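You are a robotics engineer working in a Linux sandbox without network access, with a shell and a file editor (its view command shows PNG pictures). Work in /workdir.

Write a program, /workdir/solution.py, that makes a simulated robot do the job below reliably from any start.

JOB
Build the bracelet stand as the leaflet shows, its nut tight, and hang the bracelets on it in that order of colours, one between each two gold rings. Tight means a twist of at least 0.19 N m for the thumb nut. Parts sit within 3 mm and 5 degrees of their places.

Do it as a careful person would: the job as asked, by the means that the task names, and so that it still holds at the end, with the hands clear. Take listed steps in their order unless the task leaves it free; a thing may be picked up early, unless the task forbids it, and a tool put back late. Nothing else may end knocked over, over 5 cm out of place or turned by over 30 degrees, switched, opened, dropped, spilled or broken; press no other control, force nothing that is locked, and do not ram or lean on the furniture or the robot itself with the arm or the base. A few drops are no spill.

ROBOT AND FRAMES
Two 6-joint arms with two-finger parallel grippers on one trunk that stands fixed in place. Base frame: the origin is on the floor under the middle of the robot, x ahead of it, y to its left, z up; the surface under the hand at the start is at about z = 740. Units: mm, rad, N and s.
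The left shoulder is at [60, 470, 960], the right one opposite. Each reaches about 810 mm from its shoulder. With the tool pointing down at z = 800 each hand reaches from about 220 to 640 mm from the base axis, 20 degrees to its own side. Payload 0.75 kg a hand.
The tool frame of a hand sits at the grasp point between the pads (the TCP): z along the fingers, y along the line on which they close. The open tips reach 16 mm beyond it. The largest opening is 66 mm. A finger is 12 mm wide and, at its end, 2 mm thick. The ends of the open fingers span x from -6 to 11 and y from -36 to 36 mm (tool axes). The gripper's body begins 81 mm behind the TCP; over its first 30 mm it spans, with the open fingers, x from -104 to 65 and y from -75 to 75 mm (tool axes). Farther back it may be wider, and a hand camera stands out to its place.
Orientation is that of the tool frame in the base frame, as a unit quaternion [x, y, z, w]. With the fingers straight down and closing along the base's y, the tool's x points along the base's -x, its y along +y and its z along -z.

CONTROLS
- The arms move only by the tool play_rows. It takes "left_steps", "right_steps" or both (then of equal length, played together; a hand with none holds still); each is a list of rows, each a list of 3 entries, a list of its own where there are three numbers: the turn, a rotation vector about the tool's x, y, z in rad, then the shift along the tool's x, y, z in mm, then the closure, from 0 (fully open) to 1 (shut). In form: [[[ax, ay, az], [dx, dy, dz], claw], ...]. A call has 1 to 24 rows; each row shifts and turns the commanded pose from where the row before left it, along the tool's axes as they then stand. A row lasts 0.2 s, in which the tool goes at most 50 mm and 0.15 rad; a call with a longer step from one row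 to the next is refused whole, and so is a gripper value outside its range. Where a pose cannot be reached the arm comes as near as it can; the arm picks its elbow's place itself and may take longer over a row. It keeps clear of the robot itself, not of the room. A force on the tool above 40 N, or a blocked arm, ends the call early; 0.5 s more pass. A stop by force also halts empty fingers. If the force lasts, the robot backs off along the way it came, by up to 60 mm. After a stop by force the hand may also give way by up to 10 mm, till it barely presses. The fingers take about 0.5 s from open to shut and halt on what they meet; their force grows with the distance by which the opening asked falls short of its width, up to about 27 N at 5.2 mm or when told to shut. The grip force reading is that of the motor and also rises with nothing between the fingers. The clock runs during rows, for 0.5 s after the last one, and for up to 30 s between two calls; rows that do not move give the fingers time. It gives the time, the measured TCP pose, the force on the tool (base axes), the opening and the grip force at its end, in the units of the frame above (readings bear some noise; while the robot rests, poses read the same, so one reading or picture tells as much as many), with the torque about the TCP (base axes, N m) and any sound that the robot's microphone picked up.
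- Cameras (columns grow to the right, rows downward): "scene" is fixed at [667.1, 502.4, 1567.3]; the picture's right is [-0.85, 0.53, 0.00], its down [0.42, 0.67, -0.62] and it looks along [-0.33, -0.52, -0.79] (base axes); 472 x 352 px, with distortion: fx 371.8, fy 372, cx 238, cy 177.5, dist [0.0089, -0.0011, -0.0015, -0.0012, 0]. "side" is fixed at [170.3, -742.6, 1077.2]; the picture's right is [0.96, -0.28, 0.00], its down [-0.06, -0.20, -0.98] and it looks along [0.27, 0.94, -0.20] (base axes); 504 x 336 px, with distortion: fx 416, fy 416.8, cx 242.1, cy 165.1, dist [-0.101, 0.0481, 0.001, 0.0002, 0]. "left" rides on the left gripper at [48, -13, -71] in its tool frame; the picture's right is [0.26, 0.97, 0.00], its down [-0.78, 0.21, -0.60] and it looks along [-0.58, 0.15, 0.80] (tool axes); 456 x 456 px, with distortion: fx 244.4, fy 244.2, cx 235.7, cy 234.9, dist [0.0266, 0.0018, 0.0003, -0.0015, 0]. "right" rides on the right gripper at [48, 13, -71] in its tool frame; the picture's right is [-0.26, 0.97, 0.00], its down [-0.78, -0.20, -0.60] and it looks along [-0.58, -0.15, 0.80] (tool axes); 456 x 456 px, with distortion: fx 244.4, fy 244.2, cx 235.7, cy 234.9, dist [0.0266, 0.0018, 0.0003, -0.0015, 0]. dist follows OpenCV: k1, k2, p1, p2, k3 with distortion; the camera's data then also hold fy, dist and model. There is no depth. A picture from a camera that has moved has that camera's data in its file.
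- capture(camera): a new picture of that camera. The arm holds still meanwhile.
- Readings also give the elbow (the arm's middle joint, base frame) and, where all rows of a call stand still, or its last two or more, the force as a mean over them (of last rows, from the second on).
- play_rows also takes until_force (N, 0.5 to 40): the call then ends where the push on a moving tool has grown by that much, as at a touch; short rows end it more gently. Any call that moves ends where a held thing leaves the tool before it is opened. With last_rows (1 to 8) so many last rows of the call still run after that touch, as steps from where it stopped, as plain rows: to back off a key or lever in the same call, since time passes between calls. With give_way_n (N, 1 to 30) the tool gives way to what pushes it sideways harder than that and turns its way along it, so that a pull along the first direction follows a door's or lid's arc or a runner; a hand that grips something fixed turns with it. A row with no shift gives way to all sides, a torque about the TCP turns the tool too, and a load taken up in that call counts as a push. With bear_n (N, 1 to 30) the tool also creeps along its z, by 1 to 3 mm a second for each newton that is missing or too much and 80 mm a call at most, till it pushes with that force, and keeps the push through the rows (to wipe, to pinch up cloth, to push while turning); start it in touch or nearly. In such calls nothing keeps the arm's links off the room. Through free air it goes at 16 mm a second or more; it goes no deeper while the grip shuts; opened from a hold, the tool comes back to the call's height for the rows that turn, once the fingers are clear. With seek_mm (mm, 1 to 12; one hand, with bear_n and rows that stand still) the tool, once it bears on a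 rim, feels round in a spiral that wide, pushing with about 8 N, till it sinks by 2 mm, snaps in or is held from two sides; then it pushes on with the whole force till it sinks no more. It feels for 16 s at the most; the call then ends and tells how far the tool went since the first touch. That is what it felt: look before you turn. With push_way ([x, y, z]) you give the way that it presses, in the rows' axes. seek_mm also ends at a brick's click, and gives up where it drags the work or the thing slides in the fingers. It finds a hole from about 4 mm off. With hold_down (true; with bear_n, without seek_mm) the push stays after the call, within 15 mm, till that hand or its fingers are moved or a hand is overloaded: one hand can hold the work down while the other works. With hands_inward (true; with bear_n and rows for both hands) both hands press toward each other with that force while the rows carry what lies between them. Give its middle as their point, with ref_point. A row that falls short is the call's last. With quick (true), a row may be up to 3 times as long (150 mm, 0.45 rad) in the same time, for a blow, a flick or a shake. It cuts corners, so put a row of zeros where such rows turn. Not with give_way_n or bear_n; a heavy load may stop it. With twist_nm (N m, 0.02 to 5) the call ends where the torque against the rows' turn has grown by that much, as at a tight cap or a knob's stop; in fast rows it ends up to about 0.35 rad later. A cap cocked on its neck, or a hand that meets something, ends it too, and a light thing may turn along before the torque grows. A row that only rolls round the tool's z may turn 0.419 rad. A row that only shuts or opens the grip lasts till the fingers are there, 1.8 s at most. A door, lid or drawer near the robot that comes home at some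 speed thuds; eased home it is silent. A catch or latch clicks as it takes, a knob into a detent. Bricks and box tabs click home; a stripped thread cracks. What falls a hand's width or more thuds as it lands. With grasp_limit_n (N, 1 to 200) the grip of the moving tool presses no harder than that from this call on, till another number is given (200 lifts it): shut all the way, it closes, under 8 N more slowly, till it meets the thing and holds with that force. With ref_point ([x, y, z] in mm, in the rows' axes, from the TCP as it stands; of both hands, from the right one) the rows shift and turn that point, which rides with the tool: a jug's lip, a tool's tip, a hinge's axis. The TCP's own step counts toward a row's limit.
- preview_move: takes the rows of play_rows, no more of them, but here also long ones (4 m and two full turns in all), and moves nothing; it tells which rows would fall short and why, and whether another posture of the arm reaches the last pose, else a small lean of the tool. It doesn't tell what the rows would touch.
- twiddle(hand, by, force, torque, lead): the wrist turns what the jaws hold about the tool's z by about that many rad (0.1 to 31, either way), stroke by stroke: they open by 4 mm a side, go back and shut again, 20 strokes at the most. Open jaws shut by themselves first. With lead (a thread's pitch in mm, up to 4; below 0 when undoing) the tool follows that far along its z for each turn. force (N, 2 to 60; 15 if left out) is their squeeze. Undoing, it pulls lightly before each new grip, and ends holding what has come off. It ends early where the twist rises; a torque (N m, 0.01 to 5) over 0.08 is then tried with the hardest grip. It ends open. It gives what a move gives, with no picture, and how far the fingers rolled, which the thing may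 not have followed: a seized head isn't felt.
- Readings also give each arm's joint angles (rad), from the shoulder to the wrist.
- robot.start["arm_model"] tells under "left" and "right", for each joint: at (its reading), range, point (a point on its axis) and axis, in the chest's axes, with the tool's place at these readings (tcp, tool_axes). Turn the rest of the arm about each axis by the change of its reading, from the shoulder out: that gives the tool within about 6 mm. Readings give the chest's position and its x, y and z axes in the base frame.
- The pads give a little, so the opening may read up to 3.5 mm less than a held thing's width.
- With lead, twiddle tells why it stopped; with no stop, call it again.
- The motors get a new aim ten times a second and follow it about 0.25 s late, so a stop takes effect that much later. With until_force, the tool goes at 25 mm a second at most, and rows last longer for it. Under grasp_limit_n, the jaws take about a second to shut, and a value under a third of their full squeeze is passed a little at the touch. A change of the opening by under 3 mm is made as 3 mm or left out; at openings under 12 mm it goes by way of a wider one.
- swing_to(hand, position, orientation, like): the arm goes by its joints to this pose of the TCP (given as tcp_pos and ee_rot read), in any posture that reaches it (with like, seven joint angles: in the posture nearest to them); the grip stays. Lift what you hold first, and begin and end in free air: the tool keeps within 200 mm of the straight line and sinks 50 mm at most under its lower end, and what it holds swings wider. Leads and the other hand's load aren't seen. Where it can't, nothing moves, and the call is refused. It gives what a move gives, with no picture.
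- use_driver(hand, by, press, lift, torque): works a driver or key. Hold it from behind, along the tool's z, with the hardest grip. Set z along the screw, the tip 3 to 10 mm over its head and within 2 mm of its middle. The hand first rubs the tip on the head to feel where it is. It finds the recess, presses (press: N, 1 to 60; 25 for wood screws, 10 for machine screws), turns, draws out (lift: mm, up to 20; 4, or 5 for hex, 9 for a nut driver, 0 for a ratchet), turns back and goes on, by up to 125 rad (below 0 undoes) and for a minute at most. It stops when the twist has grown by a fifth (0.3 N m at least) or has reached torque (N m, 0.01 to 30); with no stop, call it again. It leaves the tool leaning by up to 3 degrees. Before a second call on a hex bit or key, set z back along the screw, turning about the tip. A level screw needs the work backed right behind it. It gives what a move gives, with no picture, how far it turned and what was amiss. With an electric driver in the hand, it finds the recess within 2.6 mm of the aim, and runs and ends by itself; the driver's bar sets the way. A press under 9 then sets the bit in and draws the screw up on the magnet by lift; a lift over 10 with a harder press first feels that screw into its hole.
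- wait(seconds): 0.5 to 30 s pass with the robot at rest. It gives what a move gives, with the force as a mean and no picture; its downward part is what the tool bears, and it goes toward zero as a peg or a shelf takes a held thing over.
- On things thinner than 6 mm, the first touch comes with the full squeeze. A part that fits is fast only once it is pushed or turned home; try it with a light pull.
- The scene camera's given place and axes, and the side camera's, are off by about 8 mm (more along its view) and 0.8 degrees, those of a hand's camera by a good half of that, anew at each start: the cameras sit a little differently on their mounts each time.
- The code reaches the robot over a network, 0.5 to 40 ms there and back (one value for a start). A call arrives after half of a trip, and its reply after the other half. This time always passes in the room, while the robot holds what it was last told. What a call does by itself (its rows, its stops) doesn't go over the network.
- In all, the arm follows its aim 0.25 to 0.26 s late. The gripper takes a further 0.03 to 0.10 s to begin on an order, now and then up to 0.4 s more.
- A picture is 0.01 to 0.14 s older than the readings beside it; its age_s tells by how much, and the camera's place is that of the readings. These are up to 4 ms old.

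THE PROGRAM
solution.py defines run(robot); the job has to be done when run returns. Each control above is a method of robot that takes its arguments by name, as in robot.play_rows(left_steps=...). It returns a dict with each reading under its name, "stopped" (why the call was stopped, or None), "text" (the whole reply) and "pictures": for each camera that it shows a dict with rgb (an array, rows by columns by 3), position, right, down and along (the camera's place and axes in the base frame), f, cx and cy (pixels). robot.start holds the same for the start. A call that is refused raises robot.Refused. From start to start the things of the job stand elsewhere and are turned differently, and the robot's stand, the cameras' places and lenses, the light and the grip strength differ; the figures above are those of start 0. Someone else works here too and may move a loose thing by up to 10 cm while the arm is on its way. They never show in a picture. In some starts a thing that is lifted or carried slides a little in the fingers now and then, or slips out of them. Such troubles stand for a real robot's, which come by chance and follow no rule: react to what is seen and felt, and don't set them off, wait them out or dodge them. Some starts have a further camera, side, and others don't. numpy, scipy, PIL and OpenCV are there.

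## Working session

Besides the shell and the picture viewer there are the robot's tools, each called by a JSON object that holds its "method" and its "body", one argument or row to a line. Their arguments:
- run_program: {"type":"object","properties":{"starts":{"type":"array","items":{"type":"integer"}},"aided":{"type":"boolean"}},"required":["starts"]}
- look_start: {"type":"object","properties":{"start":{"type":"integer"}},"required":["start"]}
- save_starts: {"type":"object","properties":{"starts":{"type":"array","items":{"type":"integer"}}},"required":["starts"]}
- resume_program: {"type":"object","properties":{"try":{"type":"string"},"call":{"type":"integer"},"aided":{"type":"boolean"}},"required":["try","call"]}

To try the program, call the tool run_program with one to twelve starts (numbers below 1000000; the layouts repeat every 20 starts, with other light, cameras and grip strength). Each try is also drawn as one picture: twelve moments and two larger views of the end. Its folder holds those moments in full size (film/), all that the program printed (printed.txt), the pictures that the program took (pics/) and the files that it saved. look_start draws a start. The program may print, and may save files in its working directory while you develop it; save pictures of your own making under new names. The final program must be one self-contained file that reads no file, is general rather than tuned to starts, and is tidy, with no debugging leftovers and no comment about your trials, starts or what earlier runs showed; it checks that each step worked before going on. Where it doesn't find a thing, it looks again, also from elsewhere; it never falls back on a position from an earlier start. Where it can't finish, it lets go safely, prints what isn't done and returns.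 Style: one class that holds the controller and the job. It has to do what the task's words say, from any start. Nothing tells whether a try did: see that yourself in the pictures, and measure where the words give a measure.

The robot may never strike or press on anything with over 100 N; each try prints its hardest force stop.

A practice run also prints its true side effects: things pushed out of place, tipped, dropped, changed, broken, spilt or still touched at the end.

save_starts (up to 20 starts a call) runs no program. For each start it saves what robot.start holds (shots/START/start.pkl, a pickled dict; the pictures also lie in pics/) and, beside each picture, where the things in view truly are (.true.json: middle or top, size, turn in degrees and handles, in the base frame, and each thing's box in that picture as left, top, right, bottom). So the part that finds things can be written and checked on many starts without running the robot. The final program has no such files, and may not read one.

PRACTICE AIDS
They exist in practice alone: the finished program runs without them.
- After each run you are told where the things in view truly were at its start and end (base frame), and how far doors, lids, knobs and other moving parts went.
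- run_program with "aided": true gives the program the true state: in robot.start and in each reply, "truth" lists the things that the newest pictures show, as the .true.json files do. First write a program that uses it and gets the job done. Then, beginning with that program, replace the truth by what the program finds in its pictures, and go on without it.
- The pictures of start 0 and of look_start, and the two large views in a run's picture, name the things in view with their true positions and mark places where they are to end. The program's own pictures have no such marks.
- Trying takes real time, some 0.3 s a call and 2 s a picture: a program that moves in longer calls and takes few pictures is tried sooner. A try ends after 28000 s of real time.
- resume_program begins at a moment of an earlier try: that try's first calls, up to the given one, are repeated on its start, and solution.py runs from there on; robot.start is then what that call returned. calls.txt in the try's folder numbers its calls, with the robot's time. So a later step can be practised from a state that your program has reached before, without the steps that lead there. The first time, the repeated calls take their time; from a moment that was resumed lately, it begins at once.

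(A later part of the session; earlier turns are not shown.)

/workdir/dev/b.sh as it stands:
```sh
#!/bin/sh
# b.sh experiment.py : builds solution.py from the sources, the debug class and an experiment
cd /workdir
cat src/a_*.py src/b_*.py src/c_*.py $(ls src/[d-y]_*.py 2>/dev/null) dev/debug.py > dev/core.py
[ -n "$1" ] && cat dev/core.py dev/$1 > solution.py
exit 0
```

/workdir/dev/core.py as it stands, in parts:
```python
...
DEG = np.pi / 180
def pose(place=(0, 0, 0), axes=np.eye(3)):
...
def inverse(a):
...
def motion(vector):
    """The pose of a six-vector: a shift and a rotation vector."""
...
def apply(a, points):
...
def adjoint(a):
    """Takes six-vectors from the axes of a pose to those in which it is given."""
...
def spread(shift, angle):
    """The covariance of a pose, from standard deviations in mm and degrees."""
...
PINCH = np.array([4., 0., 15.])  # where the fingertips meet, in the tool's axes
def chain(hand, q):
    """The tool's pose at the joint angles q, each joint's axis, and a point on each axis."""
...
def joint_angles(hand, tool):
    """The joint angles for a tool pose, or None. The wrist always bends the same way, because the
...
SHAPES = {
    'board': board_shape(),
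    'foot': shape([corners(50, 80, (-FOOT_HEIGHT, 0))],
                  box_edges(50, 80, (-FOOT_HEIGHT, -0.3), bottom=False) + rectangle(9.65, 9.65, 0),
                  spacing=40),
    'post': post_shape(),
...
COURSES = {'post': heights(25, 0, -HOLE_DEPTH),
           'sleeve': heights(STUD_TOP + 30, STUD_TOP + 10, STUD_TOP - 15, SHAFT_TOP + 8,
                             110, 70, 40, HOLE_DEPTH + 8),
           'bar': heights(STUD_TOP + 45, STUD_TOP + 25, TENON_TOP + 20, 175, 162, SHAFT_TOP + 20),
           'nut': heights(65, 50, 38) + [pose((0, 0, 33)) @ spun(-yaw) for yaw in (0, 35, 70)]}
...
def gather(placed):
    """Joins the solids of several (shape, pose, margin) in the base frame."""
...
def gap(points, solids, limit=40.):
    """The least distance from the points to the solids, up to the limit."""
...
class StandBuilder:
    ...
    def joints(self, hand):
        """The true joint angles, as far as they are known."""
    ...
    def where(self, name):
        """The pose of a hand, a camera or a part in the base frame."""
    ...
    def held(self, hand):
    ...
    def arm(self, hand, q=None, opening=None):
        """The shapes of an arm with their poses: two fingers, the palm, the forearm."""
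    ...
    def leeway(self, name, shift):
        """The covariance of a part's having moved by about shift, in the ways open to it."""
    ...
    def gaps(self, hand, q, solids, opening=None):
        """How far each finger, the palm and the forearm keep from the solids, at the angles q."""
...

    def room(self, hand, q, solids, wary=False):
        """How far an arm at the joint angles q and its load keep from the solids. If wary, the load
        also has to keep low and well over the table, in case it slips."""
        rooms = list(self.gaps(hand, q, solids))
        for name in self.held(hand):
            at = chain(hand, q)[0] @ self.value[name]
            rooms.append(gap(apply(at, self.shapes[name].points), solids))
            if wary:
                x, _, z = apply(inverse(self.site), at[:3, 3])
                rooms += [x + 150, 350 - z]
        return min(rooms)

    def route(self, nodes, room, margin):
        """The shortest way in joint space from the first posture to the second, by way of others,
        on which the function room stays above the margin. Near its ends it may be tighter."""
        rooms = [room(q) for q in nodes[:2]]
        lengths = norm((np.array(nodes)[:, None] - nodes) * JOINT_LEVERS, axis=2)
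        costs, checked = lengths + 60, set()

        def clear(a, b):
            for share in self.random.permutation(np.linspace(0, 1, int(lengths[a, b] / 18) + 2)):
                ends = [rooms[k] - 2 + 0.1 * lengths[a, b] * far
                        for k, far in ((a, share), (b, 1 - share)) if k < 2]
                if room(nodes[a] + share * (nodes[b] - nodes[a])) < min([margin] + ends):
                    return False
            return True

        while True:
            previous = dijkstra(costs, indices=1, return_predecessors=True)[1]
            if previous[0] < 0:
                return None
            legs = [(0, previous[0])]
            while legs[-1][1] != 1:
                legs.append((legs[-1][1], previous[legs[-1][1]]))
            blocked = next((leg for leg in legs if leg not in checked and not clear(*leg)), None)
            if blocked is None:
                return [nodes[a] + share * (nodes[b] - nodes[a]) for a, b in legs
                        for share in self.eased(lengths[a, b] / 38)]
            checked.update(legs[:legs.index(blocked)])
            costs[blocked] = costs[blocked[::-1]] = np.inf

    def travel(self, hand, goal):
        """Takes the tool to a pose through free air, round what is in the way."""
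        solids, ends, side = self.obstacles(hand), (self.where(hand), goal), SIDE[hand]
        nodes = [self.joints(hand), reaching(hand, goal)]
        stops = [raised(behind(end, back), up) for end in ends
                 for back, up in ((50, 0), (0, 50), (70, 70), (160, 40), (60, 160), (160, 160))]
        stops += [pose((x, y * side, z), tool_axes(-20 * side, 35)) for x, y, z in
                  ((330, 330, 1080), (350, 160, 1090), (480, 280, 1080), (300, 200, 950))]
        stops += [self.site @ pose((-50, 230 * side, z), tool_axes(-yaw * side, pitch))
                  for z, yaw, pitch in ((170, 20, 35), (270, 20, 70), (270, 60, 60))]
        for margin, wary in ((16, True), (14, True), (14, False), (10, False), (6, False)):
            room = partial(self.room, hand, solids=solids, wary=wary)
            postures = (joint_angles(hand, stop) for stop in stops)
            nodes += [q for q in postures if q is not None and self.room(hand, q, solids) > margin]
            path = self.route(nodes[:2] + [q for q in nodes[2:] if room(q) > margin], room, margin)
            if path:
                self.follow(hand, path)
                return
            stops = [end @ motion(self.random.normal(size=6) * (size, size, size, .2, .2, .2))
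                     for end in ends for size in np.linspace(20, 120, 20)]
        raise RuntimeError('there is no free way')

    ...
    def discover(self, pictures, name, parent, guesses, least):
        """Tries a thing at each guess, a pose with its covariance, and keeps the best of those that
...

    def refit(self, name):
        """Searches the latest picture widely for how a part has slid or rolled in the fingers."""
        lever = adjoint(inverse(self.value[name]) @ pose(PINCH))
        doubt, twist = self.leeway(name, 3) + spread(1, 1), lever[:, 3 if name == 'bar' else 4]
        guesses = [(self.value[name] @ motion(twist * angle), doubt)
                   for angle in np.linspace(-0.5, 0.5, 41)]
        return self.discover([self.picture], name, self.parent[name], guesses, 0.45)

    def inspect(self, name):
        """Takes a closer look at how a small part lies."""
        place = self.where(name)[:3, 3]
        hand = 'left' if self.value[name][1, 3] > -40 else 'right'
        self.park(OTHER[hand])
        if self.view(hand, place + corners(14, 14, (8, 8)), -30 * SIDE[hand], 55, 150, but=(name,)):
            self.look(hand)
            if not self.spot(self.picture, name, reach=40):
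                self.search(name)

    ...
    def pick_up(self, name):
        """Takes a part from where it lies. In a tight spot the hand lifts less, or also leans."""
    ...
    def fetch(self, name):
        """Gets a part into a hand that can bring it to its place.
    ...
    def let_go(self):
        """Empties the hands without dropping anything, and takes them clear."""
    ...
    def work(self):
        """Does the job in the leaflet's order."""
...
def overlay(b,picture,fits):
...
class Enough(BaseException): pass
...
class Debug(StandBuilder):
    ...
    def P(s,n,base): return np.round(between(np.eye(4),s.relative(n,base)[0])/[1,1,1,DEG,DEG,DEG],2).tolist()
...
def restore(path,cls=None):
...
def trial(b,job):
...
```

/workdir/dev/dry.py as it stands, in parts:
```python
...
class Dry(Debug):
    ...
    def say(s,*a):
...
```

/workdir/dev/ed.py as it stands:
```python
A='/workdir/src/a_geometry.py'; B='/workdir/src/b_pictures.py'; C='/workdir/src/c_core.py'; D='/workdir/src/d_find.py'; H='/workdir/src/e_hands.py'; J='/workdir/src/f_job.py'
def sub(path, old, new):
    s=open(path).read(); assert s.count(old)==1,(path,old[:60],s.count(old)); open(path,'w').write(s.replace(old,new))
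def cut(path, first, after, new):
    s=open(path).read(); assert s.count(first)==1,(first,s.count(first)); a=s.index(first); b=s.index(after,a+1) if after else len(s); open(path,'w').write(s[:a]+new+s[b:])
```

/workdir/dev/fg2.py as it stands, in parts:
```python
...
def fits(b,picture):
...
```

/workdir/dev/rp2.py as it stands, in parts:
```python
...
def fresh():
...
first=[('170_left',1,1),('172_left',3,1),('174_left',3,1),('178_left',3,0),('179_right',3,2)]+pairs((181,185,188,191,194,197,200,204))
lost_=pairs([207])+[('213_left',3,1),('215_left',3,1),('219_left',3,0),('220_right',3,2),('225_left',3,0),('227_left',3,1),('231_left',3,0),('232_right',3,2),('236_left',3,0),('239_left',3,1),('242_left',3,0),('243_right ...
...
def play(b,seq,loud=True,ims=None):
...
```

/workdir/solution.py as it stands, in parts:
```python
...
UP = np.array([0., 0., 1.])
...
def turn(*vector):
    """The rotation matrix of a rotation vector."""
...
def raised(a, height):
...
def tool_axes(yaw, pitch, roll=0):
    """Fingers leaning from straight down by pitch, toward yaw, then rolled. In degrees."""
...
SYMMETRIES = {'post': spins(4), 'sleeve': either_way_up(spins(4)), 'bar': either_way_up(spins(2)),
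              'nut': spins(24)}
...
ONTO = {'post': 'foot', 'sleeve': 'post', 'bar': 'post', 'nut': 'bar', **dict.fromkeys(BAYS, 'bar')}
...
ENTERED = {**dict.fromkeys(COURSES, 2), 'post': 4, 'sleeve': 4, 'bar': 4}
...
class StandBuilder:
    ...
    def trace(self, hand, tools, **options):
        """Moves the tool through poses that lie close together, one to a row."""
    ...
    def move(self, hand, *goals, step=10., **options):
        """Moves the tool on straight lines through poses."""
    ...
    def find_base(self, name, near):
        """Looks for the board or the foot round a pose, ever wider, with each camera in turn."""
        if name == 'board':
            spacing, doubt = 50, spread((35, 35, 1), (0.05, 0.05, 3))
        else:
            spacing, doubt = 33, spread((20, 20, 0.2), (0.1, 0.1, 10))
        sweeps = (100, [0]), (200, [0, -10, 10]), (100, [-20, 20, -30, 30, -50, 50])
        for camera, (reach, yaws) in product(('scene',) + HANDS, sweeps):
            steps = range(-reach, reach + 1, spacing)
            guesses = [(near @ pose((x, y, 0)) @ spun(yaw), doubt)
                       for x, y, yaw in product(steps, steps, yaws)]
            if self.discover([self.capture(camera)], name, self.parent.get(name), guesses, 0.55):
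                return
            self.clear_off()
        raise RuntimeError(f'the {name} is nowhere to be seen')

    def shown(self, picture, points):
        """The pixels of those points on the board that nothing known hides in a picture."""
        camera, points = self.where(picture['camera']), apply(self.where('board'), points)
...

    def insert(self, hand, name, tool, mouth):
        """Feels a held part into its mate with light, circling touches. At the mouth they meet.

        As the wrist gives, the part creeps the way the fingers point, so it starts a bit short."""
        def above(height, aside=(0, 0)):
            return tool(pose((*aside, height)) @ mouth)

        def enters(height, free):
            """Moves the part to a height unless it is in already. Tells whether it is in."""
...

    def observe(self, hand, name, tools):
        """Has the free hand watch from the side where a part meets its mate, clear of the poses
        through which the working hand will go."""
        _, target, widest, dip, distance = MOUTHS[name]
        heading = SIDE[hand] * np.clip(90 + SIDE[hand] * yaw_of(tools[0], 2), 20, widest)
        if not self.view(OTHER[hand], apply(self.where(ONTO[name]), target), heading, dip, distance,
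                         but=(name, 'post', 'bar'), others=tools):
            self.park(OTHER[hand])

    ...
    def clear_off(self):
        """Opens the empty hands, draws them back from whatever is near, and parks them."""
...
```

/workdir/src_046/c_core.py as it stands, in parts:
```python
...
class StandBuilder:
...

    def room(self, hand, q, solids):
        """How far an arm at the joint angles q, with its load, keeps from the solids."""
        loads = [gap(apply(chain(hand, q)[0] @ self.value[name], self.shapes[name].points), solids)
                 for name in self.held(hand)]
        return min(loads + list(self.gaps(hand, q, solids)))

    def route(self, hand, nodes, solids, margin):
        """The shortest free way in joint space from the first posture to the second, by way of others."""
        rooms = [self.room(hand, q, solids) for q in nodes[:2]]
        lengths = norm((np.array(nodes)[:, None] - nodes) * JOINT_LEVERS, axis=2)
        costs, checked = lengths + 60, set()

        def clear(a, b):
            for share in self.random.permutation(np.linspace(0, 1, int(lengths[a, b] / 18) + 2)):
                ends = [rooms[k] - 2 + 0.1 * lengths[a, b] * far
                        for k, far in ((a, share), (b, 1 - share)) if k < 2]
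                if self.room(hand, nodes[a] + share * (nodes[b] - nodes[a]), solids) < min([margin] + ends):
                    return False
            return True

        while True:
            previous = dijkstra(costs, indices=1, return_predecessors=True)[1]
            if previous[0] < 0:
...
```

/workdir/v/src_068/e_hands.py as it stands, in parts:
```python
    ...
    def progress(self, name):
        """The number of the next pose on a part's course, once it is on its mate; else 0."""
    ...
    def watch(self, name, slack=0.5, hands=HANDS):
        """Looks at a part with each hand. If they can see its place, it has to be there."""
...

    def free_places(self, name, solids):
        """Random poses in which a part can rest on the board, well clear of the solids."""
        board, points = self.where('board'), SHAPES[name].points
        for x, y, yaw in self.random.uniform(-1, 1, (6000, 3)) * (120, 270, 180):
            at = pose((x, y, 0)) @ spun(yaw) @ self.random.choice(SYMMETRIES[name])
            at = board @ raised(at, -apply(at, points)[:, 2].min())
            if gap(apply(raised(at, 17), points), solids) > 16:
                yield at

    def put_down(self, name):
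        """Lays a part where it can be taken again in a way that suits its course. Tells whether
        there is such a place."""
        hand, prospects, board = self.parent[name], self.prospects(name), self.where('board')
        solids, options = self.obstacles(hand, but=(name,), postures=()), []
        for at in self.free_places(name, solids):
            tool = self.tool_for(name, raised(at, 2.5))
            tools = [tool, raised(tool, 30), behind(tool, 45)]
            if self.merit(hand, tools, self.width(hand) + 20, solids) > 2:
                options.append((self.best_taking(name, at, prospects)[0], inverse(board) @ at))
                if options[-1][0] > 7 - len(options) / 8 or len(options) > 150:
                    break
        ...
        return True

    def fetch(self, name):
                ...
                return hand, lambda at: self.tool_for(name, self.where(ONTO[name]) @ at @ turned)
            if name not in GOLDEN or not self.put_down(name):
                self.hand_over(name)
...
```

```bash
cd /workdir && cat dev/rp.py && cat dev/debug.py | head -150 && grep -n "PICK sleeve" -A 30 runs/069_start241/log.txt | cut -c1-170
```

```text
from core import *
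import json,sys
from PIL import Image
def load(run,f):
    j=json.load(open('/workdir/runs/%s/pics/%s.json'%(run,f))); j['rgb']=np.array(Image.open('/workdir/runs/%s/pics/%s.png'%(run,f)).convert('RGB')); return j
def feed(b,st,run,f,calls=1):
    h=f.split('_')[1]; pic=load(run,f)
    m0=inverse(pose(st[h+'_tcp_pos'],Rotation.from_quat(st[h+'_ee_rot']).as_matrix()))@camera_pose(st['pictures'][h])
    q=joint_angles(h,camera_pose(pic)@inverse(m0)); before=b.read_joints(h)
    b.reading[h+'_joint angles']=np.insert(q*JOINT_SIGNS[h],2,0)
    if calls:
        kept=0.95*np.exp(-norm(q-before)/0.5); b.fade(h+' sway',kept,None,SWAY); b.loosen(h+' zero',SWAY*(1-kept**2)*.02)
        for name,seat in b.seats.items(): b.fade(name,0.8**calls,*seat)
    b.capture=lambda c:dict(pic,camera=h+' camera'); b.fits=[]; return h
if __name__=='__main__':
  st=pickle.load(open('/workdir/runs/059_start101/start.pkl','rb'))
  for seed in range(4):
    b,pic=restore('/workdir/runs/059_start101/p106.pkl'); b.random=np.random.default_rng(seed); b.flush=lambda:0; ims=[]
    for f,slack,calls in (('290_left',3,1),('294_left',3,3),('297_left',3,0),('298_right',3,2),('300_left',.5,1),('301_right',.5,0),('303_left',.5,1),('304_right',.5,0)):
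        h=feed(b,st,'058_start101',f,calls); b.look(h,'nut',slack=slack)
        print(f,b.P('nut','bar')[:3],b.P('nut','left')[:3],b.P('bar','foot')[:3],' '.join('%s:%.2f/%d/%.0f'%(n,f.share,f.count,getattr(f,'surprise',0)) for n,f in b.fits if f))
        ims.append(cv2.resize(overlay(b,b.picture,b.fits),(456,456),interpolation=cv2.INTER_AREA))
    print()
    cv2.imwrite('/workdir/v/a%d.png'%seed,np.vstack([np.hstack(ims[:4]),np.hstack(ims[4:])])[...,::-1])

# ---- development only
import zlib, pickle, time, traceback, os
T0=time.time()
np.set_printoptions(linewidth=200,suppress=True,precision=1)
def overlay(b,picture,fits):
    im=picture['rgb'].copy(); im=cv2.resize(im,None,fx=2,fy=2,interpolation=cv2.INTER_CUBIC); y=14
    for name,fit in fits:
        if name!='fingers' and name in b.shapes:
            at=b.relative(name,picture['camera'])[0]
            P=b.visible_contour(picture,name,at)[0]
            for u in project(picture,apply(at,P))*2+.5: cv2.circle(im,(int(round(u[0])),int(round(u[1]))),1,(0,255,0) if fit and fit.share>.42 else (255,0,0),-1)
        if fit: cv2.putText(im,'%s %.2f n%d s%.0f'%(name,fit.share,fit.count,getattr(fit,'surprise',0)),(4,y),0,.55,(255,255,0),1); y+=18
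    return im
class Enough(BaseException): pass
class Counted:
    def __init__(s,robot): s.r=robot; s.start=robot.start; s.calls=0; s.Refused=robot.Refused
    def __getattr__(s,n):
        def f(**k):
            s.calls+=1; return getattr(s.r,n)(**k)
        return f
def resume(robot,path):
    st=pickle.load(open(os.path.dirname(path)+'/start.pkl','rb')); d=pickle.loads(zlib.decompress(open(path,'rb').read())); b=object.__new__(Debug); b.__dict__.update(d)
    b.shapes={n:SHAPES[n] for n in d['names']}; b.fits=[]; b.pic=None; b.moves=[]; b.t0=time.process_time()
    b.robot=Counted(robot); b.robot.start=st; b.robot.calls=d['calls']
    print('resumed at',d['calls'],b.reading['clock'],robot.start.get('clock')); return b
class Debug(StandBuilder):
    loud=False; cap=3500; real=9000
    def mark(s,name):
        s.flush(); s.calls=s.robot.calls; s.say('MARK',name,'call',s.calls); open(name+'.mark','wb').write(zlib.compress(s.state()))
        if not os.path.exists('start.pkl'): pickle.dump(s.robot.start,open('start.pkl','wb'))
    def __init__(s,robot):
        if hasattr(robot,'Refused'): robot=Counted(robot)
        s.n=0; s.fits=[]; s.pic=None; s.truth={}; s.moves=[]; s.t0=time.process_time(); s.keep=True
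        super().__init__(robot)
        for o in robot.start.get('truth',[]): s.truth[o['name']]=o
    def say(s,*a):
        s.note(*a)
        if s.loud or a[0] in ('LOST','TROUBLE'): print('[%6.1f]'%s.reading['clock'],*a)
    def note(s,*a): print('[%6.1f]'%s.reading['clock'],*a,file=open('log.txt','a'))
    def note_fit(s,picture,name,fit): s.fits.append((name,fit))
    def state(s): return pickle.dumps({k:v for k,v in s.__dict__.items() if k not in('robot','fits','pic','moves','shapes','reading','picture')}|{'troubles':[],'names':list(s.shapes),'reading':{k:v for k,v in s.reading.items() if k!='pictures'}})
    def flush(s):
        if s.pic is not None:
            cv2.imwrite('o%03d.jpg'%s.n,overlay(s,s.pic,s.fits)[...,::-1],[cv2.IMWRITE_JPEG_QUALITY,60])
            s.note('  pic',s.n,s.pic['camera'][:5],' '.join('%s:%.2f/%d/%.0f,%.0f'%(n,f.share,f.count,getattr(f,'surprise',0),getattr(f,'surprise2',0)) for n,f in s.fits if f))
        s.pic=None; s.fits=[]
    def capture(s,camera):
        if s.reading['clock']>s.cap or time.time()-T0>s.real: raise Enough('cap')
        s.flush(); r=s.robot.capture(camera=camera); s.n+=1
        s.pic=dict(r['pictures'][camera],camera=camera+' camera'); s.truths=r.get('truth') or []
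        for o in s.truths: s.truth[o['name']]=o
        if s.keep: pickle.dump((dict(s.pic,rgb=cv2.imencode('.jpg',s.pic['rgb'],[cv2.IMWRITE_JPEG_QUALITY,97,cv2.IMWRITE_JPEG_SAMPLING_FACTOR,cv2.IMWRITE_JPEG_SAMPLING_FACTOR_444])[1]),zlib.compress(s.state(),1),s.truths),open('p%03d.pkl'%s.n,'wb'))
        return s.pic
    def look(s,hand,*a,**k):
        r=super().look(hand,*a,**k); s.flush(); return r
    def play(s,hand,rows,**o):
        s.flush()
        try: super().play(hand,rows,**o)
        finally:
            t=s.reading['text']
            for line in t.split('\n'):
                if not line.startswith(('left_','right_','clock','chest','stops so far','left joints allow','right joints allow')): s.say('  TEXT',line)
    def follow(s,hand,path,**o):
        g=path[-1]-s.joint_error(hand,path[-1]); super().follow(hand,path,**o); q=s.read_joints(hand); e=q-g; d=chain(hand,q)[0][:3,3]-chain(hand,q-e)[0][:3,3]
        s.moves.append((hand,q,e,o)); s.note('  move',hand[0],len(path),s.where(hand)[:3,3].round(),'e',(e*1000).round(),d,'F',s.reading[hand+'_force']); return e
    def learn_lag(s,hand,q,way,error,distance):
        pickle.dump((hand,q,way,error,distance,s.lag_at(hand,q,way)),open('lags.pkl','ab')); super().learn_lag(hand,q,way,error,distance)
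    def P(s,n,base): return np.round(between(np.eye(4),s.relative(n,base)[0])/[1,1,1,DEG,DEG,DEG],2).tolist()
    def skew(s,n):
        a=s.relative(n,'bar')[0][:3,1]; a=a*np.sign(a[1]); return [round(float(-a[0]/DEG),1),round(float(a[2]/DEG),1)]
    def T(s,n=None):
        T=s.reading.get('truth') or getattr(s,'truths',[])
        if not T: return ''
        if n:
            o=min((o for o in T if o['name']=='bead bracelet'),key=lambda o:norm(o['centre']-s.where(n)[:3,3]),default={}); return 'true',o.get('centre'),o.get('yaw'),o.get('tilt'),s.truth.get('velvet bar',{}).get('yaw')
        return 'true',[s.truth.get(n,{}).get('yaw') for n in('thumb nut','velvet bar','square post','marble foot')]
    def cheat(s):
        B=np.array(s.truth['bracelet board']['centre']); s.add('board',pose((B[0],B[1],752)),spread((3,3,1),(.1,.1,.5)),None,SHAPES['board'])
        for n,p in ON_BOARD.items(): s.add(n,pose(p),spread((1,1,.2),(.3,.3,1)),'board',SHAPES[n])
        for n,t in (('sleeve','square sleeve'),('nut','thumb nut')):
            o=s.truth[t]; s.add(n,inverse(s.where('board'))@pose(o['centre'],turn(0,0,o['yaw']*DEG)),spread((2,2,.5),(1,1,3)),'board',SHAPES[n])
        for n,y in zip(('blue','red','green','yellow','purple','orange'),SLOTS): s.add(n,y,spread((1.5,1,1),(3,8,2)),'board',SHAPES[n])
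    def doubt(s,n,base): r=s.relative(n,base)[1]; return r@s.covariance@r.T
    def show(s,*names,base='board'):
        for n in names: s.say(n,'in',base,np.round(between(np.eye(4),s.relative(n,base)[0])/[1,1,1,DEG,DEG,DEG],2).tolist(),'sd',np.round(np.sqrt(np.diag(s.doubt(n,base)))/[1,1,1,DEG,DEG,DEG],2).tolist())
def restore(path,cls=None):
    pic,state,truth=pickle.load(open(path,'rb')); pic['rgb']=cv2.imdecode(pic['rgb'],1); d=pickle.loads(zlib.decompress(state)); b=object.__new__(cls or Debug); b.__dict__.update(d)
    b.shapes={n:SHAPES[n] for n in d['names']}; b.fits=[]; b.pic=None; b.truths=truth
    return b,pic

def begin(robot):
    b=Debug(robot)
    for h in HANDS: b.find_fingers(dict(robot.start['pictures'][h],camera=h+' camera'))
    b.capture('scene'); b.pic=None
    b.cheat(); return b
def trial(b,job):
    try: job(b)
    except Enough as e: print('enough',e)
    except Exception as e: print('FAILED',repr(e),[f.name+':'+str(f.lineno) for f in traceback.extract_tb(e.__traceback__)])
    b.flush(); pickle.dump(b.moves,open('moves.pkl','wb')); print('cpu',time.process_time()-b.t0)
def survey(b):
    B=b.where('board')
    for h in HANDS: b.look(h)
    for h in HANDS:
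        b.view(h,apply(B,[(20,100*SIDE[h],20)]),-35*SIDE[h],55,290)
        b.view(h,apply(B,[(60,30*SIDE[h],20)]),-45*SIDE[h],35,220)
        b.park(h)
def resume_snap(robot,path):
    calls=int([l for l in open(os.path.dirname(path)+'/calls.txt') if 'capture' in l][int(path[-7:-4])-1].split()[0])
    b,pic=restore(path); b.moves=[]; b.t0=time.process_time(); b.robot=Counted(robot); b.robot.start=pickle.load(open(os.path.dirname(path)+'/start.pkl','rb')); b.robot.calls=calls
    print('resumed at',calls,b.reading['clock'],robot.start.get('clock')); return b
90:[ 118.3] PICK sleeve left -2.1 [ 5.9  5.3 -6.2] [-163.75, 6.69, -4.01, 0.02, 0.1, -138.49]
91-[ 127.6]   move l 24 [330.   9. 795.] e [  3.   8. -19.   3.   4.   8.] [ 2.2 -1.2  0.6] F [-1.9, 9.9, 1.0]
92-[ 127.6]   pic 40 left  board:0.65/66/3,3 sleeve:0.70/36/2,2
93-[ 130.3]   move l 8 [343.  25. 778.] e [ -3.   3. -10.   0.  10.   3.] [-1.5 -0.9  1.3] F [2.6, -11.4, -4.2]
94-[ 130.3]   pic 41 left  board:0.77/53/2,2 sleeve:0.72/45/6,6
95-[ 133.6]   move l 11 [359.  39. 761.] e [-1.  1. -5.  0.  4. -3.] [-0.1 -0.5  0.9] F [1.7, -6.9, -3.5]
96-[ 133.6]   pic 42 left  board:0.71/67/7,7 sleeve:0.65/32/6,6
97-[ 135.0]   pic 43 left  board:0.72/55/2,2 sleeve:0.66/38/0,0
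98-[ 138.7]   move l 13 [359.  39. 801.] e [-0. 14. -6. -1.  8.  5.] [-0.7  2.1 -5.2] F [1.1, -3.4, -5.1]
99-[ 138.7]   pic 44 left  board:0.90/52/1,1 sleeve:0.68/38/1,1
100-[ 138.7] TURN sleeve left 8.7 width 31.3
101-[ 143.4]   move l 17 [579.  38. 984.] e [-0. -5. 10. -9. -1. -1.] [-1.8 -0.1 -1.8] F [-7.0, 8.1, -1.7]
102-[ 143.4]   pic 45 left  post:0.62/44/2,2 sleeve:0.84/25/153,4
103-[ 153.9]   move r 35 [583. -71. 947.] e [  1.  -2.  -6. -10.  -2.  10.] [0.8 0.3 2.1] F [-6.0, -3.3, 0.3]
104-[ 153.9] OBSERVER [583.  -71.1 946.9] [ 1.6  8.8 -4.4]
105-[ 153.9]   pic 46 left  post:0.64/46/1,1 sleeve:0.93/28/1,1
106-[ 153.9]   pic 47 right board:0.87/100/3,3 foot:0.95/32/2,2 post:0.77/69/2,2 sleeve:0.64/29/3,3
107-[ 156.9]   move l 9 [581.  35. 967.] e [  1.   3.  -5. -10.   2.   7.] [ 0.1 -0.1 -1.1] F [2.7, -2.7, -2.6]
108-[ 156.9]   pic 48 left  post:0.65/55/0,0 sleeve:0.70/45/4,4
109-[ 156.9]   pic 49 right board:0.85/98/1,1 foot:0.96/32/1,1 post:0.75/67/1,1 sleeve:0.61/13/2,2
110-[ 159.7]   move l 8 [580.  35. 942.] e [ -1.   4.  -8. -15.   5.  15.] [-0.9 -0.8 -1.6] F [0.5, -0.4, 0.1]
111-[ 159.7]   pic 50 left  post:0.69/56/1,1 sleeve:0.77/48/1,1
112-[ 159.7]   pic 51 right board:0.85/98/1,1 foot:0.96/31/1,1 post:0.81/55/0,0 sleeve:0.65/14/17,17
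113-[ 162.7]   move l 9 [581.  34. 924.] e [-1.  5. -8. -4.  1.  6.] [-0.1 -1.4 -0.5] F [0.6, -0.9, 0.5]
114-[ 162.7]   pic 52 left  foot:0.96/23/1,1 post:0.72/75/1,1 sleeve:0.76/26/2,2
115-[ 162.7]   pic 53 right board:0.84/97/1,1 foot:0.96/32/0,0 post:0.82/52/4,4 sleeve:0.81/22/2,2
116-[ 164.5]   move l 3 [581.  36. 922.] e [ -2.   3. -14. -11.  10.  16.] [-0.4 -1.2  1.8] F [7.3, -9.4, -3.3]
117-[ 164.5]   pic 54 left  foot:0.98/29/0,0 post:0.75/80/1,1 sleeve:0.79/26/0,0
118-[ 164.5]   pic 55 right board:0.84/97/0,0 foot:0.96/32/0,0 post:0.79/50/3,3 sleeve:0.80/24/1,1
119-[ 164.5] HOVER sleeve [-0.3, -0.8, 148.63, -0.18, 0.28, -179.88] [-0.5 -0. ]
120-[ 169.3]   move l 18 [581.  37. 911.] e [  1.   2.  -6. -10.   1.  10.] [ 0.2 -0.1 -0.5] F [7.6, -9.5, -3.7]
```

```bash
cd /workdir && sed -n 100,114p runs/068_start241/calls.txt | cut -c1-900; ls runs/068_start241 runs/068_start241/pics | head -30
```

```text
100 160.0 s capture
101 160.1 s capture
102 162.9 s play_rows
103 163.0 s capture
104 163.1 s capture
105 165.0 s play_rows
106 165.0 s capture
107 165.1 s capture
108 169.8 s play_rows
109 169.8 s capture
110 169.9 s capture
111 171.8 s play_rows
112 171.8 s capture
113 172.0 s capture
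114 174.8 s play_rows
runs/068_start241:
calls.txt
film
film.png
pics
printed.txt
solution.py

runs/068_start241/pics:
000_left.json
000_left.png
000_right.json
000_right.png
000_scene.json
000_scene.png
000_side.json
000_side.png
001_left.json
001_left.png
002_right.json
002_right.png
003_scene.json
003_scene.png
007_left.json
007_left.png
010_right.json
010_right.png
014_left.json
014_left.png
018_right.json
```

```bash
cd /workdir && sh dev/b.sh && cd dev && cat > rp5.py <<'E'
from rp2 import *
b,pic=restore('/workdir/runs/069_start241/p044.pkl'); b.flush=lambda:0; b.note=lambda *a:0; b.robot=SimpleNamespace(start=st)
hand,tool=b.fetch('sleeve')
paths=[]; b.follow=lambda h,p,**k: paths.append(p)
t=time.time(); b.travel(hand,tool(COURSES['sleeve'][0])); print(time.time()-t)
bar=gather([(SHAPES['bar'],b.where('bar'),0)])
for q in [b.joints(hand)]+paths[0]:
    T=chain(hand,q)[0]; at=T@b.value['sleeve']
    print(T[:3,3],q/DEG,'sleeve',round(gap(apply(at,SHAPES['sleeve'].points),bar),1),b.gaps(hand,q,bar))
E
python rp5.py
```

```text
0.2995433807373047
[358.7  39.4 801.1] [ -71.2   62.5   51.5   46.3   92.5 -122.5] sleeve 16.9 [40.  25.9 40.  40. ]
[362.9  38.1 804.4] [ -70.8   62.    51.5   46.3   91.8 -121.3] sleeve 13.3 [40.  21.9 40.  40. ]
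[375.4  34.5 814.5] [ -69.6   60.6   51.3   46.2   89.8 -117.6] sleeve 1.1 [30.3  9.9 40.  40. ]
[395.   29.6 831.6] [ -67.8   58.4   51.    46.1   86.8 -111.8] sleeve 8.6 [17.3 14.3 40.  40. ]
[414.8  25.9 850.2] [ -65.9   56.3   50.8   46.    83.7 -106. ] sleeve 26.6 [33.4 31.9 40.  40. ]
[434.5  23.4 870.3] [ -64.1   54.1   50.5   45.9   80.6 -100.2] sleeve 40.0 [40. 40. 40. 40.]
[454.   22.1 892. ] [-62.2  52.   50.3  45.8  77.5 -94.4] sleeve 40.0 [40. 40. 40. 40.]
[473.2  22.3 915.1] [-60.4  49.8  50.   45.7  74.4 -88.6] sleeve 40.0 [40. 40. 40. 40.]
[491.9  23.9 939.7] [-58.5  47.6  49.7  45.6  71.3 -82.9] sleeve 40.0 [40. 40. 40. 40.]
[510.   27.  965.7] [-56.6  45.5  49.5  45.5  68.2 -77.1] sleeve 40.0 [40. 40. 40. 40.]
[527.2  31.8 992.9] [-54.8  43.3  49.2  45.4  65.1 -71.3] sleeve 40.0 [40. 40. 40. 40.]
[ 537.7   35.7 1011. ] [-53.6  41.9  49.1  45.3  63.2 -67.6] sleeve 40.0 [40. 40. 40. 40.]
[ 541.2   37.1 1017.3] [-53.2  41.5  49.   45.3  62.5 -66.3] sleeve 40.0 [40. 40. 40. 40.]
[ 546.3   36.8 1013.4] [-52.8  42.5  47.8  45.1  62.3 -65.9] sleeve 40.0 [40. 40. 40. 40.]
[ 556.    36.5 1005.8] [-52.   44.5  45.6  44.7  61.9 -65.1] sleeve 40.0 [40. 40. 40. 40.]
[565.7  36.7 998. ] [-51.2  46.5  43.3  44.3  61.5 -64.2] sleeve 40.0 [40. 40. 40. 40.]
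[575.2  37.3 990. ] [-50.4  48.6  41.1  43.9  61.1 -63.4] sleeve 40.0 [40. 40. 40. 40.]
[580.1  37.7 985.9] [-50.   49.6  39.9  43.7  60.9 -63. ] sleeve 40.0 [40. 40. 40. 40.]
```

```bash
cd /workdir && cat > /tmp/e1.py <<'E'
exec(open('/workdir/dev/ed.py').read())
cut(C,'    def room(self, hand, q, solids, wary=False):','        lengths = norm((np.array(nodes)','''    def room(self, hand, q, solids):
        """How far an arm at the joint angles q and its load keep from the solids."""
        rooms = list(self.gaps(hand, q, solids))
        for name in self.held(hand):
            at = chain(hand, q)[0] @ self.value[name]
            rooms.append(gap(apply(at, self.shapes[name].points), solids))
        return min(rooms)

    def margins(self, hand, q, solids, wary):
        """The room of an arm. If wary, also how low and how well over the table its load keeps, in
        case it slips."""
        margins = [self.room(hand, q, solids)]
        for name in self.held(hand) if wary else ():
            x, _, z = (inverse(self.site) @ chain(hand, q)[0] @ self.value[name])[:3, 3]
            margins += [x + 150, 350 - z]
        return np.array(margins)

    def route(self, nodes, margins, least):
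        """The shortest way in joint space from the first posture to the second, by way of others,
        on which the function margins gives nothing below least. Near its ends it may be tighter."""
        at_ends = [margins(q) for q in nodes[:2]]
''')
sub(C,'''                ends = [rooms[k] - 2 + 0.1 * lengths[a, b] * far
                        for k, far in ((a, share), (b, 1 - share)) if k < 2]
                if room(nodes[a] + share * (nodes[b] - nodes[a])) < min([margin] + ends):
                    return False
''','''                needed = least
                for end, far in ((a, share), (b, 1 - share)):
                    if end < 2:
                        needed = np.minimum(needed, at_ends[end] - 2 + 0.1 * lengths[a, b] * far)
                if np.any(margins(nodes[a] + share * (nodes[b] - nodes[a])) < needed):
                    return False
''')
cut(C,'        for margin, wary in ((16, True)','            if path:','''        for least, wary in ((16, True), (14, True), (14, False), (10, False), (6, False)):
            margins = partial(self.margins, hand, solids=solids, wary=wary)
            postures = (joint_angles(hand, stop) for stop in stops)
            nodes += [q for q in postures if q is not None and self.room(hand, q, solids) > least]
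            free = [q for q in nodes[2:] if margins(q).min() > least]
            path = self.route(nodes[:2] + free, margins, least)
''')
cut(D,'    def refit(self, name):','    def inspect(self, name):','''    def refit(self, name):
        """Searches the latest picture widely for how a part has swivelled between the fingertips,
        and for how the bar has rolled. Tells whether the part was found."""
        twists, found = [adjoint(inverse(self.value[name]) @ pose(PINCH))[:, 4]], False
        for twist in twists + [np.eye(6)[4]] * (name == 'bar'):
            doubt = self.leeway(name, 3) + spread(1, 1)
            guesses = [(self.value[name] @ motion(twist * angle), doubt)
                       for angle in np.linspace(-0.75, 0.75, 61)]
            found |= self.discover([self.picture], name, self.parent[name], guesses, 0.45)
        return found

''')
E
python /tmp/e1.py && sh dev/b.sh && cd dev && python rp5.py | head -12 && cat > rp6.py <<'E'
from rp2 import *
for pre in (first[:3],first[:-1],first+lost_[:1],first+lost_[:3]):
    b=fresh(); held=b.value['bar']; play(b,pre,False); print(pre[-1][0],b.P('bar','left'),b.P('bar','post'))
    t=time.time(); r=b.refit('bar'); print('  refit',r,b.P('bar','left'),b.P('bar','post'),b.dbg[:2],round(time.time()-t,1))
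    cv2.imwrite('/workdir/v/a%d.png'%len(pre),overlay(b,b.picture,b.fits[-1:])[...,::-1])
E
python rp6.py
```

```text
1.378830909729004
[358.7  39.4 801.1] [ -71.2   62.5   51.5   46.3   92.5 -122.5] sleeve 16.9 [40.  25.9 40.  40. ]
[358.9  38.9 816.7] [ -71.2   60.8   51.7   46.4   93.5 -121.5] sleeve 17.3 [40.  25.8 40.  40. ]
[358.9  38.9 835.5] [ -71.2   58.8   51.9   46.5   94.7 -120.2] sleeve 18.5 [40.  30.9 40.  40. ]
[358.7  39.4 851.1] [ -71.2   57.1   52.1   46.5   95.8 -119.1] sleeve 30.2 [40. 40. 40. 40.]
[367.8  37.7 854.5] [ -70.6   56.9   51.8   47.4   94.5 -117.6] sleeve 33.4 [40.  38.8 40.  40. ]
[394.   33.6 865.3] [ -68.7   56.3   51.    49.9   90.9 -113.2] sleeve 40.0 [40. 40. 40. 40.]
[425.1  29.9 880.4] [ -66.5   55.5   50.1   52.9   86.6 -107.9] sleeve 40.0 [40. 40. 40. 40.]
[455.6  27.8 897.5] [ -64.2   54.8   49.1   55.8   82.2 -102.6] sleeve 40.0 [40. 40. 40. 40.]
[485.2  27.2 916.5] [-62.   54.   48.2  58.8  77.9 -97.3] sleeve 40.0 [40. 40. 40. 40.]
[513.6  28.2 937.3] [-59.7  53.3  47.3  61.8  73.6 -92.1] sleeve 40.0 [40. 40. 40. 40.]
[540.6  30.8 959.5] [-57.5  52.5  46.3  64.8  69.3 -86.8] sleeve 40.0 [40. 40. 40. 40.]
174_left [-34.58, 0.16, 8.71, -104.01, -103.43, -38.16] [-2.78, 0.98, 229.96, -0.09, 0.65, 0.08]
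  refit True [-35.06, 0.24, 9.18, -79.56, -78.85, -62.13] [-2.41, 0.5, 229.65, -0.04, 36.45, 0.16] [(3.05, [0.64], [-35.0, 0.0, 9.0], [0.0, 1.0, -0.2]), (3.03, [0.64], [-35.0, 0.0, 9.0], [0.0, 1.0, -0.2])] 6.1
204_left [-35.67, 0.38, 9.87, -104.1, -103.29, -37.93] [3.8, 5.07, 207.61, -1.92, -0.51, 0.53]
  refit True [-35.09, 0.29, 9.26, -82.04, -81.13, -60.25] [3.33, 5.66, 208.0, -2.07, 32.01, -0.02] [(3.06, [0.64], [-35.0, 0.0, 9.0], [0.0, 1.0, -0.3]), (3.06, [0.64], [-35.0, 0.0, 9.0], [0.0, 0.9, -0.3])] 6.9
207_left [-31.33, 1.45, -7.29, -66.71, -92.8, -85.17] [-16.86, 7.67, 209.31, -15.06, 37.75, -20.76]
  refit True [-31.3, 1.43, -7.33, -66.61, -92.74, -85.19] [-16.9, 7.7, 209.33, -15.03, 37.84, -20.77] [(2.8, [0.6], [-31.0, 1.0, -7.0], [0.1, 1.0, -0.2]), (2.78, [0.6], [-31.0, 1.0, -7.0], [0.1, 1.0, -0.2])] 6.3
213_left [-32.02, 1.79, -6.45, -65.41, -93.03, -86.52] [-19.72, 7.88, 206.64, -15.86, 37.81, -22.23]
  refit True [-30.8, 1.37, -8.3, -64.88, -93.38, -86.68] [-21.28, 9.12, 207.71, -15.82, 37.87, -22.74] [(2.67, [0.59], [-31.0, 1.0, -8.0], [0.1, 1.0, -0.2]), (2.66, [0.58], [-31.0, 1.0, -8.0], [0.1, 1.0, -0.2])] 6.2
```

```bash
cd /workdir && cat > /tmp/e2.py <<'E'
exec(open('/workdir/dev/ed.py').read())
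cut(J,'    def insert(self, hand, name, tool, mouth):','    def observe(self, hand, name, tools):','''    def enters(self, hand, name, goal, free):
        """Moves the tool to a pose, unless its part is in its mate. Tells whether it then is."""
        if not self.progress(name):
            self.move(hand, goal, step=3, free=free)
            self.watch(name)
        return self.progress(name)

    def hover(self, hand, name, tool, mouth):
        """Centres a held part just above the mouth of its mate, lifting it off whatever holds it up
        on the way there. Tells whether it has gone in meanwhile."""
        clear = 8
        for tries in range(8):
            for height, free in ((clear, not self.touching[hand]), (3.5, True)):
                if self.enters(hand, name, tool(raised(mouth, height)), free):
                    self.say('CAUGHT', name, self.P(name, ONTO[name]))
                    return True
            *aside, height = self.offset(name, mouth)
            self.touching[hand] = held_up = height > 9
            if not held_up and (norm(aside) < 1.3 or tries > 2):
                return False
            clear = height + 8 if held_up else 8
            self.say('HELD UP' if held_up else 'ASIDE', name, self.P(name, ONTO[name]))
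        raise RuntimeError(f'the {name} is held up')

    def insert(self, hand, name, tool, mouth):
        """Feels a held part into its mate with light, circling touches. At the mouth they meet.

        As the wrist gives, the part creeps the way the fingers point, so it starts a bit short."""
        def above(height, aside=(0, 0)):
            return tool(pose((*aside, height)) @ mouth)

        aside = -0.6 * above(0)[:2, 2]
        for _ in range(10):
            if self.hover(hand, name, tool, mouth):
                return
            self.say('HOVER', name, self.P(name, ONTO[name]), aside)
            spiral = [above(2.5 - 0.4 * k, aside + 0.12 * k * turn(0, 0, 0.9 * k)[0, :2])
                      for k in range(17)]
            self.trace(hand, spiral + [above(-5, aside)], free=False)
            self.watch(name)
            self.say('PECK', name, self.P(name, ONTO[name]))
            offset = self.offset(name, mouth)
            if offset[2] < -2 and self.enters(hand, name, above(-5 - ENTERED[name]), False):
                return
            self.say('NOT IN', name, self.P(name, ONTO[name]))
            aside = np.clip((aside - offset[:2]) / 2, -2, 2) + self.random.normal(size=2) * 0.3
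        raise RuntimeError(f'the {name} does not go in')

''')
sub(H,'''    def free_places(self, name, solids):
        """Random poses in which a part can rest on the board, well clear of the solids."""''','''    def free_places(self, name, stances, solids):
        """Random poses of a part on the board, in one of the stances and well clear of the solids."""''')
sub(H,'self.random.choice(SYMMETRIES[name])','self.random.choice(stances)')
sub(H,'''    def put_down(self, name):
        """Lays a part where it can be taken again in a way that suits its course. Tells whether
        there is such a place."""''','''    def put_down(self, name, stances):
        """Lays a part down in one of the stances, where it can best be taken again for its course.
        Tells whether there is such a place."""''')
sub(H,'self.free_places(name, solids)','self.free_places(name, stances, solids)')
sub(H,'not self.put_down(name):','not self.put_down(name, SYMMETRIES[name]):')
sub(J,'''                        self.clear_off()
                        self.put_down(name)
''','''                        self.clear_off()
                        from_above = pose(axes=tool_axes(0, 0) @ self.value[name][:3, :3])
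                        if not self.put_down(name, SYMMETRIES[name]):
                            self.put_down(name, [from_above])
''')
E
python /tmp/e2.py && sed -i 's/in one of the stances and well clear of the solids/in one of the stances, well clear of the solids/' src/e_hands.py && python dev/final.py && awk 'length>100' solution.py; grep -n "put_down\|free_places\|\.room(\|\.route(" dev/dry.py dev/x_drop.py dev/x_clumsy.py dev/x_full.py; cat dev/x_clumsy.py | head -50; grep -h "HOVER" runs/06[5-9]*/log.txt runs/05*/log.txt 2>/dev/null | awk '{print $3,$4,$5,$6,$7}' | tr -d '[],' | awk '{n=$1; z=$4; if($1=="HOVER"){n=$2; z=$5}; m=(n=="post")?0:(n=="sleeve")?143:(n=="bar")?193:38; print n, z-m}' | sort -k2 -n | tail -12
```

```text
unused {'run', '__init__', '_'}
undefined {'trouble', 'StandBuilder', 'refusal'}
no such attribute set()
2278 lines
class Clumsy(Debug):
    cap=3000
    def follow(s,hand,path,**o):
        for name in s.held(hand):
            if name in s.plan:
                s.plan[name]-=len(path)
                if s.plan[name]<0:
                    k=max(1,len(path)+s.plan.pop(name)); super().follow(hand,path[:k],**o)
                    print('DROP',name,np.round(s.P(name,'board')[:3])); s.say('DROP',name,s.P(name,'board'))
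                    s.robot.play_rows(**{hand+'_steps':[[[0,0,0],[0,0,0],1-min(s.width(hand)+12,66)/66]]*5})
                    s.set_opening(hand,0); path=path[k:] or path[-1:]
        return super().follow(hand,path,**o)
    def persist(s,step,name):
        if not s.plan: raise Enough('enough')
        super().persist(step,name)
    def say(s,*a):
        s.note(*a)
        if a[0]=='TROUBLE': print('[%d]'%s.reading['clock'],a[2],a[3][-3:])
PLANS=[('nut','green','yellow')]
def run(robot):
    b=Clumsy(robot); r=np.random.default_rng(int(abs(robot.start['left_tcp_pos'][0])*10)+SEED)
    b.plan={n:int(r.integers(3,35 if n=='nut' else 110)) for n in PLANS[r.integers(len(PLANS))]}; print(b.plan)
    trial(b,lambda b:b.work())
SEED=1
nut 5.66
sleeve 5.76
post 5.85
sleeve 5.85
nut 5.91
bar 5.94
bar 6.22
bar 6.49
bar 6.55
post 7.16
post 9.13
bar 11.34
```

```bash
cd /workdir && cat > dev/x_roll.py <<'E'
class Short(Debug):
    rolled=False
    def tighten(s,name): raise Enough('bar done')
    def fetch(s,name):
        if name=='bar' and not s.rolled:
            s.rolled=True; k=int(abs(s.robot.start['left_tcp_pos'][0])*10)%3; print('case',k)
            s.value['bar']=s.value['bar']@pose(axes=turn(0,30*DEG,0))
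            if k==0:
                s.pick_up(name); s.refit(name); s.say('TROUBLE','x',s.P('bar','board'))
                put=s.put_down; s.put_down=lambda n,st: len(st)==1 and put(n,st)
                s.let_go(); raise Enough('let go')
        return super().fetch(name)
def run(robot): trial(Short(robot),lambda b:b.work())
E
sh dev/b.sh x_roll.py; rm -rf runs/068_start2[356]?/pics runs/068_start245/pics runs/066_*/pics; du -sh runs
```

```text
1.4G	runs
```

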